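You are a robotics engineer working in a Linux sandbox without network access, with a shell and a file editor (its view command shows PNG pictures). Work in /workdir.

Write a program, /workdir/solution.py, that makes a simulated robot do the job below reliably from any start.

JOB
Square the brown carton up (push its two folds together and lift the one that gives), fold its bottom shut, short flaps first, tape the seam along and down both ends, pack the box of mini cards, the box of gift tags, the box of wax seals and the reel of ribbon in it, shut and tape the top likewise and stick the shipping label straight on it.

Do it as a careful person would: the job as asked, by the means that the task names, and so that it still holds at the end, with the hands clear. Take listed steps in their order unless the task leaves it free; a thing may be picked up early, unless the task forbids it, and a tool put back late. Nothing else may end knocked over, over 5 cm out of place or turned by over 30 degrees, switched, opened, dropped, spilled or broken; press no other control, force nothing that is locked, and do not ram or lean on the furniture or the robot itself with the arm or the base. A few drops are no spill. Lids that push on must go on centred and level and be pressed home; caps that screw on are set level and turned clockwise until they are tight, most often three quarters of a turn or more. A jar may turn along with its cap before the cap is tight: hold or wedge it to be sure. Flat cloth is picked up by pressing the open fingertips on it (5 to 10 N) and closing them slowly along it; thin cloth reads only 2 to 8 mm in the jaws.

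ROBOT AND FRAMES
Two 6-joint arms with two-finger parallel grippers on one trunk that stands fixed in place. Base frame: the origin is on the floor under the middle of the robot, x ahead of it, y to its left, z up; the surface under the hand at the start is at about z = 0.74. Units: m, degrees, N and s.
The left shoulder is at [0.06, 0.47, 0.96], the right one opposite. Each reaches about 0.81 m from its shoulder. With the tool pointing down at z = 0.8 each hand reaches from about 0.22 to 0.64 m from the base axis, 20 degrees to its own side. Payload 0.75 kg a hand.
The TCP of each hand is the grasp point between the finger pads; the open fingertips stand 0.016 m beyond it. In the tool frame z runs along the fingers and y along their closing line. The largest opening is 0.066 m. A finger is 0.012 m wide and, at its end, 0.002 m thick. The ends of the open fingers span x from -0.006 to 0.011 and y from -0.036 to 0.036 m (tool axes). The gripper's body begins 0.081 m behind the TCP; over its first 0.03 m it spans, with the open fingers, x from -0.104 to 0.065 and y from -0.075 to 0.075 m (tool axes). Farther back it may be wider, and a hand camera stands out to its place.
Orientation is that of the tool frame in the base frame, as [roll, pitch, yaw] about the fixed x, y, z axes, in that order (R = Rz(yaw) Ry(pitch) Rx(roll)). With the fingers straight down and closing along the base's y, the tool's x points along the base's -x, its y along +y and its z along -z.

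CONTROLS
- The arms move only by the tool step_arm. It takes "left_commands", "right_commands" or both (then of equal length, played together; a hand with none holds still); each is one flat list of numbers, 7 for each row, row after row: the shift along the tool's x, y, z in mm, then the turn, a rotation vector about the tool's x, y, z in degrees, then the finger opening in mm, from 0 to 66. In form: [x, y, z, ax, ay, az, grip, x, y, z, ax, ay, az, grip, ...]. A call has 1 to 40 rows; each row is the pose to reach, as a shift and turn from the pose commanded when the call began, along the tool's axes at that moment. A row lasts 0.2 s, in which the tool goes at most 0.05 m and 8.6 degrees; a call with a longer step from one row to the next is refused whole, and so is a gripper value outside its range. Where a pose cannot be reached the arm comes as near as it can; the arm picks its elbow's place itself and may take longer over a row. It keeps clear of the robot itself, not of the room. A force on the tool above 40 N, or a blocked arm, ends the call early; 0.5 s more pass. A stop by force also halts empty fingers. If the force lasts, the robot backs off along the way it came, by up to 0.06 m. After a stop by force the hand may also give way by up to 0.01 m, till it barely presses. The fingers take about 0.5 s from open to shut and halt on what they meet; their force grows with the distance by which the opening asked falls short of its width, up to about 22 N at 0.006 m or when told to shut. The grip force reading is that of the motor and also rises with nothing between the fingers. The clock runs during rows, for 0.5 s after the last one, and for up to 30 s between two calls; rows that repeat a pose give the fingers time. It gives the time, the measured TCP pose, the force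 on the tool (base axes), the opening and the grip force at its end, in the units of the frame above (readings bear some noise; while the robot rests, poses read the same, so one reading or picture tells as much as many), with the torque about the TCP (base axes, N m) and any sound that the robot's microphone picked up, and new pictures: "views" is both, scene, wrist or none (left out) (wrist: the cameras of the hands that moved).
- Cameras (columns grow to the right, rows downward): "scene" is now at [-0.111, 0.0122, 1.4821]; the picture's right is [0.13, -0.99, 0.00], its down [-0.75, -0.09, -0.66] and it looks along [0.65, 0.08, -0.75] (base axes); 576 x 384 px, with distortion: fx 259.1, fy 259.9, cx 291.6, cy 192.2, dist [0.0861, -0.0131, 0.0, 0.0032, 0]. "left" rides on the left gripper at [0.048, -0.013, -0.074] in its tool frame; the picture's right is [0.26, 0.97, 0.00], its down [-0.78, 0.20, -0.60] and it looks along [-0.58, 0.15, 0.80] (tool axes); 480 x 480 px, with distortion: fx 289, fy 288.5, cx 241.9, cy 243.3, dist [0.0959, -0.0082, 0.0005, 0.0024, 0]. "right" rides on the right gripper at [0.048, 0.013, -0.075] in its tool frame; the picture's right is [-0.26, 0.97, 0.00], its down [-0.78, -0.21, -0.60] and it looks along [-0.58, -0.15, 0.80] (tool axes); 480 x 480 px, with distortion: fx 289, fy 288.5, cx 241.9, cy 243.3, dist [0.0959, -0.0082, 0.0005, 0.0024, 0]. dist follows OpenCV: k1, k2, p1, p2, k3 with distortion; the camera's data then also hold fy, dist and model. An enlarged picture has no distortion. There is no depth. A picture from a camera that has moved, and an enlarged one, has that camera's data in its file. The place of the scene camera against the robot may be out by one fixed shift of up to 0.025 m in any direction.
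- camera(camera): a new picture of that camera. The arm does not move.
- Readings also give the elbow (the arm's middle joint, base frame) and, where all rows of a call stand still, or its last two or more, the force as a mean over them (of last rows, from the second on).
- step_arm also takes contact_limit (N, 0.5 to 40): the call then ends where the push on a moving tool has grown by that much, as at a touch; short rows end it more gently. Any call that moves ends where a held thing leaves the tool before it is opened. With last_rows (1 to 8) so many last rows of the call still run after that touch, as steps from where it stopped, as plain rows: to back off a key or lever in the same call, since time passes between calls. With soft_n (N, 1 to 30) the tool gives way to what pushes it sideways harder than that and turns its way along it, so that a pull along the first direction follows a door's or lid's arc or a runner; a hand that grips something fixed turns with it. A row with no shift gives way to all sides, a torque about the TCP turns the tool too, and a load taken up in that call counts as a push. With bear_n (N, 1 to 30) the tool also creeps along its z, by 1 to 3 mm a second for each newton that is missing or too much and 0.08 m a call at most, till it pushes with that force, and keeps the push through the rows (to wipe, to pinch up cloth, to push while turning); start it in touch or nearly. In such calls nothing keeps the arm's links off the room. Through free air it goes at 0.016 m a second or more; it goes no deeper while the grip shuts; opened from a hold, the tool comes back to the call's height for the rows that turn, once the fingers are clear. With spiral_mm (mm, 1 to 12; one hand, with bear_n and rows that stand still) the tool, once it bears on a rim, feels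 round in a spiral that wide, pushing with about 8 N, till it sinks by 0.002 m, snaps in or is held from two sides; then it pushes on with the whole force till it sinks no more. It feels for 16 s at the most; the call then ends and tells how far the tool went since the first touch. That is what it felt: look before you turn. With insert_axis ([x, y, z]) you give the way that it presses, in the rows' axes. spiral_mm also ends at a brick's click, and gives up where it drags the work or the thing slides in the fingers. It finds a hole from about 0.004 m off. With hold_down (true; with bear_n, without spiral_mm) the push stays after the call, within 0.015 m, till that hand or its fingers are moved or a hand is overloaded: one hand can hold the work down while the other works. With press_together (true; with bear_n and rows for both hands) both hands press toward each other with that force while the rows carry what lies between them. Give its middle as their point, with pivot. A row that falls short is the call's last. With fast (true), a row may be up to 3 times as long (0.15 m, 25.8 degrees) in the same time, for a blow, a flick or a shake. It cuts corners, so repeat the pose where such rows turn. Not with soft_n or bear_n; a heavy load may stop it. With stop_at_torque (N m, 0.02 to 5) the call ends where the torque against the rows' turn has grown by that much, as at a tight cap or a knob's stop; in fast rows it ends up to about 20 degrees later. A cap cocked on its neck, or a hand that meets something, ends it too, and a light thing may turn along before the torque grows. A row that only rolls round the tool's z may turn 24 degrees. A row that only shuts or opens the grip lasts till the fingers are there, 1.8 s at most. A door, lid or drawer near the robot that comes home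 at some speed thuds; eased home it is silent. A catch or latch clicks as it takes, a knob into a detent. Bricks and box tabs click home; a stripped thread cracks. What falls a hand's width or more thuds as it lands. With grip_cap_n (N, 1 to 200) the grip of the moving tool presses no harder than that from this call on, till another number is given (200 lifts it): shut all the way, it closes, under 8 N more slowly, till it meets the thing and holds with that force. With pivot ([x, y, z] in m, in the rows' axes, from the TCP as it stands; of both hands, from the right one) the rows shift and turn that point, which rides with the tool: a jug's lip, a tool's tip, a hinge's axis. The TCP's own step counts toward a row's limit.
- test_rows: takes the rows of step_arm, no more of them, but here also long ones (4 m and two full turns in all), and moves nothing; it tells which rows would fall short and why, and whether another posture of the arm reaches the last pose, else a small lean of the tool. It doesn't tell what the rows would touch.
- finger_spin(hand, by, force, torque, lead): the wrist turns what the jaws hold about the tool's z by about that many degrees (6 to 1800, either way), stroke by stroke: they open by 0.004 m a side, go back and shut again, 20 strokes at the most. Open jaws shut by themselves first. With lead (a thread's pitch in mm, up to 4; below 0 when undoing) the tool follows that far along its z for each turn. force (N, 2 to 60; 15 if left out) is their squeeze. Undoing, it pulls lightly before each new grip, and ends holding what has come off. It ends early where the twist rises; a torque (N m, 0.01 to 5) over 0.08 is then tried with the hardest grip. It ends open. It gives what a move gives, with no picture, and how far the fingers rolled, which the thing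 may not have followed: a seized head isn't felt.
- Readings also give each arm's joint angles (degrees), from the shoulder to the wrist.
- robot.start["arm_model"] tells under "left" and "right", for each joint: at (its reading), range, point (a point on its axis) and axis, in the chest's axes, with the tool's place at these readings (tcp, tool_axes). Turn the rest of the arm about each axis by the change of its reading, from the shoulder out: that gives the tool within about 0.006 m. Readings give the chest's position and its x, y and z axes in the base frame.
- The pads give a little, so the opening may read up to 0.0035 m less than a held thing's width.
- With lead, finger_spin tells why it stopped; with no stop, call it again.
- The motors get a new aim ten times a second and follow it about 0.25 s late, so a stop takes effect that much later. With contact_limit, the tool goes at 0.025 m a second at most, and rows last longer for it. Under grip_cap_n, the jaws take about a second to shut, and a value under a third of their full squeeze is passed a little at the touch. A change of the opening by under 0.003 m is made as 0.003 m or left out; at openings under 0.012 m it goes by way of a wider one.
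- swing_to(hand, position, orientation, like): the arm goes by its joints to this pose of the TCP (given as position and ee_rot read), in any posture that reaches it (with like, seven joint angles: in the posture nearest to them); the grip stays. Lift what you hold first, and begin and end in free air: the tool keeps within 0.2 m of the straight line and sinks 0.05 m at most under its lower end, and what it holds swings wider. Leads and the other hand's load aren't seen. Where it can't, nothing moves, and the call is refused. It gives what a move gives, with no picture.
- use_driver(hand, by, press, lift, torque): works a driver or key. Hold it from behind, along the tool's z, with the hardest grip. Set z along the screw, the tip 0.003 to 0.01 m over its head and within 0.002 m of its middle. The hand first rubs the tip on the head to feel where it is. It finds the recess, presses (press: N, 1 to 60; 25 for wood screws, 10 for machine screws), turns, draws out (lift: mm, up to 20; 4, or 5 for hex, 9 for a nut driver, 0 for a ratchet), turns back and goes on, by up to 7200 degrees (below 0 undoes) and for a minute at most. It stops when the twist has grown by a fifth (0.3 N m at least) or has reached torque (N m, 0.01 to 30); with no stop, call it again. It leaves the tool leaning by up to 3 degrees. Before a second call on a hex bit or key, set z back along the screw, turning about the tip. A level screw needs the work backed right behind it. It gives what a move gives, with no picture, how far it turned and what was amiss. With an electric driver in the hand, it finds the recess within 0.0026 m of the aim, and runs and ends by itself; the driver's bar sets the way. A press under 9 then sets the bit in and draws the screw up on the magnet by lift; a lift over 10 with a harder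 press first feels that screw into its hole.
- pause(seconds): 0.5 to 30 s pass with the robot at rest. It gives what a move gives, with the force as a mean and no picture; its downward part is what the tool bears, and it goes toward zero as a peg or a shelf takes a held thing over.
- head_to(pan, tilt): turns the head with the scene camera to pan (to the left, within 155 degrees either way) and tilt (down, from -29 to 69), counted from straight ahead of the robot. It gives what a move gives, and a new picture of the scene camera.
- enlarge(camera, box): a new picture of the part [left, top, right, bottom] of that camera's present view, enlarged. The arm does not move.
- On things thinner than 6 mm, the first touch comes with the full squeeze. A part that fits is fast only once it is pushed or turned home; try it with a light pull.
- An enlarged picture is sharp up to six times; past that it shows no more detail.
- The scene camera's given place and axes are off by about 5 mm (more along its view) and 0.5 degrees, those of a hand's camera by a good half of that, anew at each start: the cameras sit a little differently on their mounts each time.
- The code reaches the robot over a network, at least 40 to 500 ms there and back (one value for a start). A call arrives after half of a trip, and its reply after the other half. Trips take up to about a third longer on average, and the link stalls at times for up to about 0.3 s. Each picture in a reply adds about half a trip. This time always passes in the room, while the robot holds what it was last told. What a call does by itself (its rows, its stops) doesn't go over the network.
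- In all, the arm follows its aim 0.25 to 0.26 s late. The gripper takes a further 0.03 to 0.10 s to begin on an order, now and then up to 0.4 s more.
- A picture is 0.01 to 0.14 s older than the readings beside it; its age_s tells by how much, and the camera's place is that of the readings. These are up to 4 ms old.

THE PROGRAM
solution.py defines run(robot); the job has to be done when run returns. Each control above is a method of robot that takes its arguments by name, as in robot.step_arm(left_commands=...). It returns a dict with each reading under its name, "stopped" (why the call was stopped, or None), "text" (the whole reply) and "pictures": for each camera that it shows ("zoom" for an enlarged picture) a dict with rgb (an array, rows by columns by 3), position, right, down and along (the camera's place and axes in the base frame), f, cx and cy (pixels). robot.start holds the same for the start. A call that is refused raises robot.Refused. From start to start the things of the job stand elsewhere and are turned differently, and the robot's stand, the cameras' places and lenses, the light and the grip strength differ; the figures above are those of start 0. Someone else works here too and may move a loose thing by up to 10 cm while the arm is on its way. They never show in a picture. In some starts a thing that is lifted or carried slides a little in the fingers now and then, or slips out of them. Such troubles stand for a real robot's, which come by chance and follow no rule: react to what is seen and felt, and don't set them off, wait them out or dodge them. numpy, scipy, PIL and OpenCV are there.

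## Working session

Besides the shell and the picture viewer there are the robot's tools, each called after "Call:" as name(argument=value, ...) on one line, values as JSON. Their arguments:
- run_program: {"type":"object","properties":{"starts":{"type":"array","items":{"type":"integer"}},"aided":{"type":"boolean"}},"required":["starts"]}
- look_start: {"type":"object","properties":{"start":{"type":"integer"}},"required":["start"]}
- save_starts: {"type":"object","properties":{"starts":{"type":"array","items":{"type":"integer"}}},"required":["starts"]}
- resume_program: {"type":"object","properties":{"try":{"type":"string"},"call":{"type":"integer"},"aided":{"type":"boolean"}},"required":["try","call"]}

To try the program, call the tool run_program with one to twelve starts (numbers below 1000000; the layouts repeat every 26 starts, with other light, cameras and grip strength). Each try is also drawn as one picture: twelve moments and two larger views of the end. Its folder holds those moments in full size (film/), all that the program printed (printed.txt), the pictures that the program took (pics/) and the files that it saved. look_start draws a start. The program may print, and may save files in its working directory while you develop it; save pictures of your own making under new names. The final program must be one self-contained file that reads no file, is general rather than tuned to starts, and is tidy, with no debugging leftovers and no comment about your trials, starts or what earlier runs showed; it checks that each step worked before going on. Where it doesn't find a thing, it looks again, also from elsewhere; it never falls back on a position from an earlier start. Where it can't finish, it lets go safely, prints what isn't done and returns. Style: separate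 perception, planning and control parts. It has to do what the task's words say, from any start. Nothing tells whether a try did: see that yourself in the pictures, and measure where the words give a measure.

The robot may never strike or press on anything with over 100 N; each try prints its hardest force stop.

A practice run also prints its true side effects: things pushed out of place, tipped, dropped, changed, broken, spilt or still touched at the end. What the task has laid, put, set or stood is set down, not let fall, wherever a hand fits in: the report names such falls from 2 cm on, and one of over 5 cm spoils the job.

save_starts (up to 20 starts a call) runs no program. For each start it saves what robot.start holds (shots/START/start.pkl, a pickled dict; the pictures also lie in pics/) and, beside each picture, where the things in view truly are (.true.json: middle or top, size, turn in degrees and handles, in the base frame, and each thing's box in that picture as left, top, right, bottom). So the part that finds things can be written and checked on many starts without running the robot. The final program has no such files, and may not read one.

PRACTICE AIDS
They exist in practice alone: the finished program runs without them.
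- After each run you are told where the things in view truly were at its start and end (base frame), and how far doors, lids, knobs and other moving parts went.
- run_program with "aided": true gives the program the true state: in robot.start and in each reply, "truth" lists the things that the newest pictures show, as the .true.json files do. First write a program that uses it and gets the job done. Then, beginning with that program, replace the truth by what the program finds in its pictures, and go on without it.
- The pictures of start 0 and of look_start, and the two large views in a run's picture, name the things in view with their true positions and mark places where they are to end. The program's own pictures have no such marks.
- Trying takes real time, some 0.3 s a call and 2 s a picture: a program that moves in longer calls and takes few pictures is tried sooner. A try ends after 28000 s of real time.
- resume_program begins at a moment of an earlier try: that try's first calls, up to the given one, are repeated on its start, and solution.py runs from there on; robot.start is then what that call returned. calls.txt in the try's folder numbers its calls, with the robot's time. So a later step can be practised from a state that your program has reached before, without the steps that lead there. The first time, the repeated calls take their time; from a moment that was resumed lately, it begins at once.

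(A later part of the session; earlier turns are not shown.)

```bash
cd /workdir && wc -l dev/*.py && ls
```

```text
   192 dev/base.py
    75 dev/camera.py
    48 dev/clear.py
    10 dev/crop.py
   138 dev/dbg.py
    54 dev/dry.py
    26 dev/eyes.py
     8 dev/far.py
   216 dev/find.py
    72 dev/geo.py
   483 dev/job.py
    19 dev/maps.py
    24 dev/mm.py
    15 dev/montage.py
   134 dev/motion.py
   376 dev/plan.py
   109 dev/shapes.py
    48 dev/tidy_test.py
    12 dev/tips.py
    45 dev/tools.py
    10 dev/walls.py
  2114 total
__pycache__
dev
exp
out
pics
runs
shots
solution.py
start0
```

```bash
cd /workdir && cat dev/job.py
```

```text
class Job:
    def __init__(self, rig):
        self.rig, self.eyes, self.gun_home = rig, Eyes(rig), None

    def park(self, *sides):
        for s in sides or SIDES:
            if norm(self.rig.goal(s).p - parked(s).p) > 0.01:
                self.rig.swing(s, parked(s))

    def locate_flat(self):
        self.park()
        place = find_flat(self.eyes.scene())
        if place is None:
            raise Trouble('the flat carton is not to be seen')
        view = self.eyes.close_up(vec(*place[:2], TABLE), 0.2)
        return fit_flat(view, place)[0], view

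    def calibrate(self):
        """Learns the errors of joints and cameras from pictures of the flat carton."""
        rig = self.rig
        for _ in range(3):
            rig.calibration = Calibration()
            place, view = self.locate_flat()
            sights = [('scene', view, None, sight_flat(view, place))]
            for side in SIDES:
                for pose in calibration_poses(side, vec(*place[:2], TABLE)):
                    rig.swing(side, pose)
                    rig.call('pause', seconds=0.5)
                    view = self.eyes.hand(side)
                    sights.append((side, view, rig.joints(side), sight_flat(view, place)))
                self.park(side)
            if norm((self.locate_flat()[0] - place) * (1, 1, 0.003)) < 0.003:
                _, miss = rig.calibration.fit([s for s in sights if s[3] is not None], place)
                print('calibration', miss, [s[3] is not None for s in sights], rig.calibration.zero, rig.calibration.mount)
                if miss < 0.002:
                    for side in SIDES:
                        rig.swing(side, parked(side))
                    return
        raise Trouble('the cameras and arms could not be calibrated')

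    def see_lying(self, front, corner):
        """The front wall's frame and the corner's angle of the lying carton, which is about as given."""
        view = self.eyes.close_up(front.p + 0.06 * Z, 0.19)
        fits = [fit_faces([view], lambda x: lying_carton(*x).faces(), (*front.p[:2], yaw_of(front), guess), (0.015, 0.015, 5, 12))
                for guess in (corner, corner - 12, corner + 12)]
        x, share = max(fits, key=lambda fit: fit[1])
        note(self, 'lying', x, share)
        return level(x[0], x[1], TABLE, x[2]), x[3], share

    def lift_fold(self, place):
        """Pushes the two folds together and lifts the one that gives. Returns the frame of the front wall."""
        rig = self.rig
        front = front_of(place)
        rig.swing('left', stop_pose(front, 0.02, 0.12, 73), *(stop_pose(front, 0, 0, pitch) for pitch in (73, 60, 48, 36)))
        rig.swing('right', lift_pose(front, 0, 0.16, 0.12), *(lift_pose(front, a, 0.12) for a in range(0, 151, 15)))
        for height in (0.002, 0.0035, 0.001, 0.003, 0.002):
            rig.go({'left': stop_pose(front, 0.004, 0.016, 73), 'right': lift_pose(front, 0, 0.152, 0.016)}, grip=50)
            rig.settle(*SIDES)
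            rig.go({'left': stop_pose(front, 0.004, -0.004, 73), 'right': lift_pose(front, 0, 0.152, height)}, speed=0.05)
            rig.settle('right')
            for radius in np.arange(0.124, 0.103, -0.004):
                rig.go({'right': lift_pose(front, 0, radius, height)}, speed=0.04)
                if norm(rig.force('right')) > 24:
                    break
            rig.show('pushed', ['right']); print(radius, rig.force('right'))
            start, fold = rig.goal('right'), front @ (-LONG / 2 * X)
            rig.go({'right': [Pose(start.turned(front.R[:, 1], -a, fold).p, start.R) for a in (4, 8, 12, 15)]}, speed=0.04)
            rig.show('lift', ['right']); print(rig.force('right'))
            seen, corner, share = self.see_lying(front, 38)
            if corner > 25 and share > 0.6:
                return seen
            rig.go({'right': [lift_pose(front, 10, 0.135), lift_pose(front, 2, 0.148), lift_pose(front, 0, 0.16, 0.02)]}, speed=0.06)
            front = self.see_lying(front, 3)[0]
        raise Trouble('the fold does not rise')

    def square(self, place):
        """Opens the carton and bends its creases past square for so long that it stays square."""
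        rig, front = self.rig, self.lift_fold(place)
        for _ in range(3):
            rig.go({'left': stop_pose(front, -0.004, 0.002, 36)})
            rig.go({'right': [lift_pose(front, a, 0.118) for a in range(50, 121, 10)]}, speed=0.08)
            rig.go({'left': [stop_pose(front, 0.05, 0.03, 36), stop_pose(front, 0.11, 0.15, 36)]})
            front, angle = self.see_lying(front, 122)[0], 136.0
            for _ in range(3):
                rig.go({'right': lift_pose(front, angle, 0.12)}, speed=0.05)
                front, corner, _ = self.see_lying(front, 132)
                if corner > WIDEST - 1:
                    break
                angle += 1 + WIDEST - corner
            rig.call('pause', seconds=5)
            rig.go({'right': [lift_pose(front, a, 0.12) for a in np.linspace(angle, 70, 7)] + [lift_pose(front, 45, 0.22)]}, speed=0.12)
            front, corner, _ = self.see_lying(front, 89)
            if corner > 87.5:
                return front, corner
            rig.go({'left': [stop_pose(front, 0.05, 0.03, 36), stop_pose(front, 0.01, 0.005, 36)], 'right': lift_pose(front, 50, 0.15)})
        raise Trouble('the carton does not stay square')

    def see_standing(self, flaps, spread=10):
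        """Fits the standing carton, with its upper flaps at about these angles."""
        view = self.eyes.close_up(self.rim.p - 0.02 * Z, 0.17)
        start = (*self.rim.p[:2], yaw_of(self.rim), 90, *flaps)
        x, share = fit_faces([view], lambda x: standing_carton(self.upright, *x).faces(), start, (0.015, 0.015, 6, 5) + (spread,) * 4,
                             (0.03, 0.02, 0.012, 0.007, 0.004))
        note(self, 'standing', x, share)
        self.rim, self.corner, self.flaps = self.rim_at(x), x[3], x[4:]
        return share

    def rim_at(self, place):
        return level(place[0], place[1], TABLE + DEEP + (CARD if self.upright else 0.0705), place[2])

    def stand_up(self, front, corner):
        """Takes the carton by a flap and stands it upside down on the site."""
        rig, start = self.rig, lying_carton(*front.p[:2], yaw_of(front), corner).pose
        start = start.shifted(SHORT / 2 * cos(corner) * start.R[:, 0])
        poses = standing_up(start, SITE)
        way = [flap_pinch(pose, 0, 14 - 1.4 * i) for i, pose in enumerate(poses)]
        before = [flap_pinch(start, 0.06, 22).shifted(0.08 * Z), flap_pinch(start, 0.05, 20)]
        rig.go({'right': rig.goal('right').shifted(0.08 * Z)})
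        self.park('right')
        rig.swing('left', *before, *way)
        rig.go({'left': before[1]}, grip=45)
        rig.settle('left')
        rig.go({'left': way[0]}, speed=0.08)
        rig.jaws('left', 0)
        rig.show('pinch', ['left'])
        rig.go({'left': way[1:]}, speed=0.1)
        rig.settle('left')
        rig.go({'left': way[-1].shifted(-0.041 * Z)}, speed=0.04)
        rig.jaws('left', 30)
        rig.go({'left': [flap_pinch(poses[-1], back, 0).shifted(-0.04 * Z) for back in (0.04, 0.11)]})
        self.upright = False
        self.rim = self.rim_at(SITE)
        self.park('left')
        self.see_standing((0, 0, 0, 0), 4)

    def fold_short_flaps(self, start=0):
        """Pushes both short flaps in at once, then creases each between the jaws until it stays down."""
        rig = self.rig
        for s in SIDES:
            rig.swing(s, short_flap_pose(self.rim, s, start, 0.14, 0.06), *(short_flap_pose(self.rim, s, a) for a in (start, 45, 90)))
        rig.go({s: short_flap_pose(self.rim, s, start, gap=0.025) for s in SIDES}, grip=0)
        rig.settle(*SIDES)
        rig.go({s: [short_flap_pose(self.rim, s, a) for a in np.linspace(start, 88, 7)] for s in SIDES}, speed=0.05)
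        rig.show('short')
        rig.go({s: [short_flap_pose(self.rim, s, a) for a in (70, 40)] + [short_flap_pose(self.rim, s, 0, 0.13, 0.05)] for s in SIDES}, speed=0.1)
        self.park()
        self.see_standing((self.flaps[0], 48, self.flaps[2], 48))
        for s in SIDES:
            self.crease(s)

    def crease(self, side):
        rig = self.rig
        rig.swing(side, pliers_pose(self.rim, side, 0.1))
        rig.go({side: pliers_pose(self.rim, side, 0.06)}, grip=46)
        rig.settle(side)
        rig.go({side: pliers_pose(self.rim, side, -0.036)}, speed=0.05)
        rig.show('pliers', [side])
        for opening in (25, 15, 15, 46):
            rig.jaws(side, opening)
        rig.go({side: pliers_pose(self.rim, side, 0.1)}, speed=0.1)
        self.park(side)
        self.flaps[SHORT_FLAP[side]] = 92
        self.see_standing(self.flaps)

    def fold_long_flaps(self, start=0):
        """Pushes both long flaps down, and leaves the left hand holding them across the seam."""
        rig, rim = self.rig, self.rim
        steps = {'left': ((0.014, 0.052), (0.034, 0.046), (0.044, 0.036), (0.048, 0.02), (0.048, 0.0)),
                 'right': ((0.012, 0.052), (0.03, 0.046), (0.039, 0.034), (0.04, 0.016), (0.038, -0.002))}
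        out = -0.06 * sin(-start) - 0.02
        for s in SIDES:
            rig.swing(s, long_flap_pose(rim, s, out - 0.03, 0.14), *(long_flap_pose(rim, s, *step) for step in steps[s]))
        rig.go({s: long_flap_pose(rim, s, out, 0.052 * cos(start)) for s in SIDES}, grip=0)
        rig.settle(*SIDES)
        rig.go({s: [long_flap_pose(rim, s, *step) for step in steps[s]] for s in SIDES}, speed=0.05)
        self.see_standing((85, 92, 85, 92), 8)
        if norm(self.rim.p - rim.p) > 0.005:
            rim = self.rim
            rig.go({s: [long_flap_pose(rim, s, *step) for step in steps[s][2:]] for s in SIDES}, speed=0.05)
        rig.go({'left': [long_flap_pose(rim, 'left', 0.045, 0.03), long_flap_pose(rim, 'left', 0.03, 0.065)]}, speed=0.1)
        rig.go({'left': hold_pose(rim, 0.045, 0.018, 0.052)}, grip=66)
        rig.settle('left')
        rig.go({'left': [hold_pose(rim, 0.045, *step) for step in ((0.012, 0.036), (0.002, 0.018), (-0.002, -0.028))]}, speed=0.05)
        rig.show('hold')
        rig.go({'right': [long_flap_pose(rim, 'right', 0.04, 0.025), long_flap_pose(rim, 'right', -0.06, 0.1)]}, speed=0.1)
        self.park('right')
        self.see_standing((90, 92, 90, 92), 3)

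    def see_gun(self, near=None):
        score, gun = find_gun(self.eyes.scene(), near)
        score, gun = find_gun(self.eyes.close_up(gun.p, 0.2), gun.p)
        print('gun', round(float(score), 2), f3(gun.p[:2]), round(yaw_of(gun), 1))
        return gun

    def see_grip(self):
        hand = self.rig.pose('right')
        score, grip = fit_held_gun(self.eyes.close_up(hand.p - 0.09 * Z, 0.17), hand)
        print('grip', score, grip)
        self.grip = grip_on_gun(*grip)
        return grip[0]

    def take_gun(self):
        """Picks the gun up, and tilts the hand until the gun has swung to the angle that suits taping."""
        rig = self.rig
        gun = self.see_gun()
        if self.gun_home is None or norm(gun.p - self.gun_home.p) > 0.03:
            self.gun_home = gun
        way = [gun_lifted(gun, rise, 80 - 0.35 * rise) for rise in range(0, 71, 10)]
        rig.swing('right', way[0].shifted(0.15 * Z), *way)
        rig.go({'right': way[0].shifted(0.05 * Z)}, grip=44)
        rig.settle('right')
        again = find_gun(self.eyes.close_up(gun.p, 0.2), gun.p); print('again', round(float(again[0]), 2), mm(again[1].p - gun.p))
        rig.go({'right': way[0]}, speed=0.05)
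        rig.jaws('right', 0)
        rig.go({'right': way[1:] + [way[-1].shifted(0.1 * Z)]}, speed=0.1)
        pitch = 19
        for _ in range(4):
            rig.go({'right': gun_shown(pitch)}, spin=25)
            angle = self.see_grip()
            if angle > 39:
                break
            pitch -= 43 - angle
        rig.go({'right': gun_shown(90 - angle)}, spin=25)
        self.see_grip()

    def put_gun(self):
        """Stands the gun on its nose where that lay, and lets it swing down between the fingers."""
        rig = self.rig
        rig.go({'right': gun_shown(48)}, spin=25)
        angle = self.see_grip()
        way = [gun_lifted(self.gun_home, rise, np.interp(rise, (0, 70), (78, 70 - angle)), self.grip @ PINCH) for rise in range(70, -1, -5)]
        rig.go({'right': [way[0].shifted(0.1 * Z), way[0].shifted(0.02 * Z)]}, spin=25)
        rig.settle('right')
        gun_note(rig, 'over')
        rig.go({'right': [pose.shifted(-0.002 * Z) for pose in way]}, speed=0.08, spin=25)
        rig.jaws('right', 44)
        rig.go({'right': way[-1].shifted(0.12 * Z)}, speed=0.12)
        self.park('right')

    def roller_to(self, *places, **options):
        self.rig.go({'right': [gun_pose(self.rim, *place) @ self.grip for place in places]}, **options)

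    def roller(self):
        """Where the roller's axle is read to be, from the middle of the carton's upper face."""
        return self.rim.inv() @ (self.rig.pose('right') @ self.grip.inv() @ ROLLER) - CARD * Z

    def tape_near_end(self):
        """Sticks the tape to the near wall and rolls it up over the edge."""
        rig, set_square = self.rig, (5, 0, 88.5 - self.corner)
        self.roller_to((0, 0.05, 3, -0.11), (-0.15, 0.05, 3, -0.06), (-0.145, 0.02, *set_square), (-0.14, -0.052, *set_square))
        rig.settle('right')
        self.roller_to((-0.068, -0.052, *set_square), speed=0.04)
        tape_note(self, 'in')
        self.roller_to((-0.068, -0.012, *set_square), speed=0.02)
        for up in (0.008, 0.014, 0.02, 0.026):
            self.roller_to((-0.088, up), speed=0.02)
            if self.roller()[2] > 0.015:
                break
        self.roller_to((-0.088, -0.01, 3, -0.007, 0, -0.5), (-0.05, -0.01, 3, -0.007, 0, -0.5), speed=0.025)
        tape_note(self, 'top')

    def tape_along(self):
        rig, rim = self.rig, self.rim
        rig.go({'left': [hold_pose(rim, 0.045, 0, 0.02), hold_pose(rim, 0.03, 0.06, 0.03, -70), hold_pose(rim, 0, 0.055, 0.02, -75)]}, speed=0.08)
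        rig.go({'left': hold_pose(rim, 0, 0.055, -0.03, -75)}, speed=0.05)
        self.roller_to((0.1, -0.01, 3, -0.007, 0, -0.5), speed=0.03)
        tape_note(self, 'end')

    def tape_far_end(self):
        rig, turn = self.rig, 92.5 - self.corner
        self.roller_to((0.104, -0.008), (0.104, 0.016), speed=0.03)
        self.roller_to((0.11, 0.018, 20), (0.118, 0.018, 45), (0.128, 0.014, 70, 0, turn), (0.126, -0.018, 70, 0, turn), speed=0.04, spin=20)
        self.roller_to((0.094, -0.018, 70, 0, turn), speed=0.025)
        tape_note(self, 'in')
        self.roller_to((0.094, -0.036, 70, 0, turn), speed=0.02)
        tape_note(self, 'down')
        self.roller_to((0.1, -0.042, 45, 0, turn), (0.1, -0.048, 28, 0, turn), speed=0.03, spin=18)
        tape_note(self, 'tilt')
        self.roller_to((0.145, -0.048, 25, 0, turn), (0.16, 0.08, 3), speed=0.06, spin=20)

    def tape(self):
        self.take_gun()
        self.tape_near_end()
        self.tape_along()
        self.tape_far_end()
        self.rig.go({'left': hold_pose(self.rim, 0, 0.07, 0.08, -75)})
        self.park('left')
        self.put_gun()
        peek(self.rig, self)
        self.see_standing((90, 92, 90, 92), 3)


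    def turn_over(self):
        """Takes the carton between the hands by its short walls, turns it over and sets it down."""
        rig = self.rig
        poses = turning_over(vec(*self.rim.p[:2], yaw_of(self.rim)), PACKING_SITE)
        ways = {s: [turning_pose(pose, s, -0.012) for pose in poses] for s in SIDES}
        for s in SIDES:
            rig.swing(s, turning_pose(poses[0], s, 0.04).shifted(0.1 * Z), *ways[s])
            rig.go({s: turning_pose(poses[0], s, 0.015)}, grip=66 * (s == 'right'))
        rig.settle(*SIDES)
        rig.go({s: ways[s][0] for s in SIDES}, speed=0.03)
        rig.go({s: ways[s][1:-1] for s in SIDES}, speed=0.07, spin=25)
        rig.go({s: ways[s][-1] for s in SIDES}, speed=0.04)
        rig.go({s: turning_pose(poses[-1], s, 0.02) for s in SIDES}, speed=0.04)
        rig.go({s: turning_pose(poses[-1], s, 0.04).shifted(0.15 * Z) for s in SIDES})
        self.park()
        self.upright = True
        self.rim = self.rim_at(PACKING_SITE)
        self.see_standing((0, 0, 0, 0), 4)

    def spread_flaps(self):
        """Bends the top flaps outward, two at a time, to make room for a hand."""
        rig = self.rig
        for long, angle in ((False, 80), (True, 118)):
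            ways = {s: [spread_pose(self.rim, s, long, a) for a in np.linspace(0, angle, 8)] for s in SIDES}
            starts = {s: spread_pose(self.rim, s, long, 0, 0.022) for s in SIDES}
            for s in SIDES:
                rig.swing(s, raised(s, ways[s][3], 0.98), starts[s], *ways[s])
            rig.go({s: [starts[s].shifted(0.06 * Z), starts[s].shifted(0.035 * Z)] for s in SIDES}, grip=0)
            rig.settle(*SIDES)
            rig.go({s: [starts[s]] + ways[s] for s in SIDES}, speed=0.05)
            rig.go({s: [ways[s][5], ways[s][3], raised(s, ways[s][3], 0.98)] for s in SIDES}, speed=0.1)
            self.park()
            self.see_standing((-55 * long, -35) * 2)

    def see_label(self):
        score, label = find_label(self.eyes.scene())
        score, label = find_label(self.eyes.close_up(label.p, 0.12), label.p)
        print('label', round(float(score), 2), f3(label.p[:2]), round(yaw_of(label), 1))
        return label

    def see_goods(self):
        """Finds the goods that are not packed yet, and the bare table between them."""
        self.bare = bare_table(self.eyes.scene())
        view = self.eyes.close_up(vec(0.45, 0.15, TABLE), 0.28)
        found = {name: find_good(view, name) for name in self.goods}
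        print(f'#{self.rig.n} goods', [(round(float(score), 2), f3(top.p[:2]), round(yaw_of(top))) for score, top in found.values()])
        for name, (score, top) in found.items():
            if score < 0.45:
                raise Trouble('the %s is not to be seen' % name)
            self.goods[name] = top

    def obstacles(self, name):
        return [DECK] + self.tools + [good_block(other, top) for other, top in self.goods.items() if other != name]

    def take_good(self, name, side, hold):
        """Tells whether the good was where it had been seen, and is in the hand now."""
        rig, top = self.rig, self.goods[name]
        pose = top @ grasp(*hold)
        rig.swing(side, raised(side, backed(pose, 0.07)), pose)
        rig.go({side: backed(pose, 0.07)}, grip=66)
        rig.settle(side)
        score, seen = find_good(self.eyes.hand(side), name, near=top.p)
        turn = wrap(yaw_of(seen) - yaw_of(top), 180)
        print(f'#{rig.n} hand', name, side, hold, round(float(score), 2), mm(seen.p - top.p), round(turn, 1))
        if score > 0.3 and norm(seen.p - top.p) < 0.015 and abs(turn) < 10:
            pose = level(*seen.p, yaw_of(top) + turn) @ grasp(*hold)
            rig.go({side: backed(pose, 0.028)}, speed=0.1)
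            rig.settle(side)
            rig.go({side: pose}, speed=0.05)
            rig.jaws(side, 0)
            print('   width', rig.width(side))
            if abs(rig.width(side) + 0.002 - GOODS[name][0][1]) > 0.005:
                rig.jaws(side, 66)
        rig.go({side: [backed(pose, 0.06), raised(side, backed(pose, 0.06))]}, speed=0.12)
        return rig.grip[side] == 0

    def set_down(self, side, pose, height):
        """Lowers what the hand holds from a height to its place, and lets go."""
        rig, over = self.rig, raised(side, pose, height)
        rig.swing(side, raised(side, pose), over, pose)
        rig.go({side: over}, speed=0.1)
        rig.settle(side)
        rig.go({side: pose}, speed=0.06)
        rig.jaws(side, 1000 * rig.width(side) + 9)
        rig.go({side: [backed(pose, 0.03), over, raised(side, pose)]}, speed=0.1)

    def drag(self, ways):
        """Presses the shut fingertips on something and takes it along."""
        rig = self.rig
        for s, way in ways.items():
            rig.swing(s, raised(s, way[0]), *way)
        rig.go({s: way[0].shifted(0.02 * Z) for s, way in ways.items()}, grip=0)
        rig.settle(*ways)
        rig.go({s: [pose.shifted(-0.009 * Z) for pose in way] for s, way in ways.items()}, speed=0.05)
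        rig.show('dragged', ways)
        rig.go({s: [way[-1].shifted(0.03 * Z), raised(s, way[-1])] for s, way in ways.items()}, speed=0.12)

    def shift_good(self, name, carton, room):
        """Makes the next move that brings a good out of a room and within easy reach. Tells whether there was one."""
        errand = Errand(name, self.goods[name], self.obstacles(name) + carton, room, self.bare).plan()
        if errand:
            kind, (side, *move) = errand
            print(f'#{self.rig.n}', kind, name, side, f3((move[1] if kind == 'carry' else move[0][-1]).p))
            if kind == 'drag':
                self.drag({side: move[0]})
            elif self.take_good(name, side, move[0]):
                self.set_down(side, move[1].shifted(0.001 * Z), 0.81)
            self.park()
        return bool(errand)

    def make_room(self):
        """Moves goods out of the way, and slides the flat carton to where both hands can work on it. Returns that place."""
        self.goods, stuck = dict.fromkeys(GOODS), set()
        self.tools = tool_blocks(self.see_gun(), self.see_label())
        for _ in range(16):
            place = self.locate_flat()[0]
            self.see_goods()
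            way, in_way = plan_squaring(place, self.goods, self.tools)
            print(f'#{self.rig.n} flat', f3(place), '->', f3(way[-1]), in_way)
            awkward = [name for name, top in self.goods.items() if name not in stuck and not packing_grasp(name, top, [DECK] + self.tools)]
            for name in sorted(in_way, key=lambda name: -self.goods[name].p[1]) + awkward:
                if self.shift_good(name, [flat_block(place)], working_room(way)):
                    break
                stuck.add(name)
            else:
                if len(way) == 1:
                    return place
                self.drag(plan_slide(way))
        raise Trouble('no room could be made for the carton')

    def pack(self):
        for name in GOODS:
            for _ in range(6):
                self.see_goods()
                choice = packing_grasp(name, self.goods[name], self.obstacles(name), self.rim)
                if choice is None:
                    carton = open_carton_blocks(self.rim)
                    if not self.shift_good(name, carton, carton):
                        raise Trouble('the %s is out of reach' % name)
                elif self.take_good(name, *choice):
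                    self.set_down(choice[0], packing_pose(self.rim, name, choice[0], choice[1][1]), 0.9)
                    del self.goods[name]
                    break
                self.park()
            else:
                raise Trouble('the %s could not be taken' % name)
            self.park()
            self.see_standing(self.flaps)
        goods_note(self)

    def stick_label(self):
        rig, label = self.rig, self.see_label()
        self.see_standing((90, 92, 90, 92), 3)
        rim = self.rim
        way = [label_pinch(label, -0.15, 0.13).toward(label_pose(rim, 0.05, 0.12), t) for t in np.linspace(0, 1, 7)]
        rig.swing('right', label_pinch(label, -0.12, 0.12), label_pinch(label, -0.03, 0), *way, label_pose(rim, 0.03, 0))
        rig.go({'right': label_pinch(label, -0.08, 0.012)}, grip=24)
        rig.settle('right')
        rig.go({'right': label_pinch(label, -0.03, -0.003)}, speed=0.05)
        rig.jaws('right', 0)
        rig.go({'right': [label_pinch(label, -0.07, 0.01), label_pinch(label, -0.13, 0.04)]}, speed=0.04)
        rig.go({'right': way + [label_pose(rim, 0.014, 0.07)]}, speed=0.12)
        rig.settle('right')
        label_note(self, 'hover')
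        rig.swing('left', dab_pose(rim, -0.07, 0.1), dab_pose(rim, 0.04, 0))
        rig.go({'left': dab_pose(rim, -0.06, 0.03)}, grip=36)
        rig.settle('left')
        rig.go({'right': [label_pose(rim, *step) for step in ((0.014, 0.045), (0.022, 0.032), (0.027, 0.018))]}, speed=0.04)
        self.dab(-0.04)
        rig.go({'right': label_pose(rim, 0.03, 0.006)}, speed=0.05)
        rig.go({'left': [dab_pose(rim, -0.01, 0.018), dab_pose(rim, -0.01, -0.008)]}, speed=0.05)
        rig.jaws('right', 8)
        rig.go({'right': label_pose(rim, 0.07, 0.01)}, speed=0.03)
        rig.go({'right': label_pose(rim, 0.13, 0.08), 'left': dab_pose(rim, -0.01, 0.018)}, speed=0.1)
        self.park('right')
        self.dab(*np.linspace(-0.04, 0.04, 5))
        rig.jaws('left', 4)
        self.dab(*np.linspace(0.04, -0.04, 5))
        rig.go({'left': dab_pose(rim, -0.06, 0.1)})
        self.park()
        label_note(self, 'end')

    def dab(self, *places):
        self.rig.go({'left': [dab_pose(self.rim, along, up) for along in places for up in (0.012, -0.009, -0.009, 0.012)]}, speed=0.06)

    def steps(self):
        return [('calibrate', self.calibrate),
                ('square', lambda: self.stand_up(*self.square(self.make_room()))),
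                ('short', self.fold_short_flaps), ('long', self.fold_long_flaps), ('tape', self.tape), ('turn', self.turn_over),
                ('spread', self.spread_flaps), ('pack', self.pack), ('short2', lambda: self.fold_short_flaps(-30)),
                ('long2', lambda: self.fold_long_flaps(-52)), ('tape2', self.tape), ('label', self.stick_label)]
```

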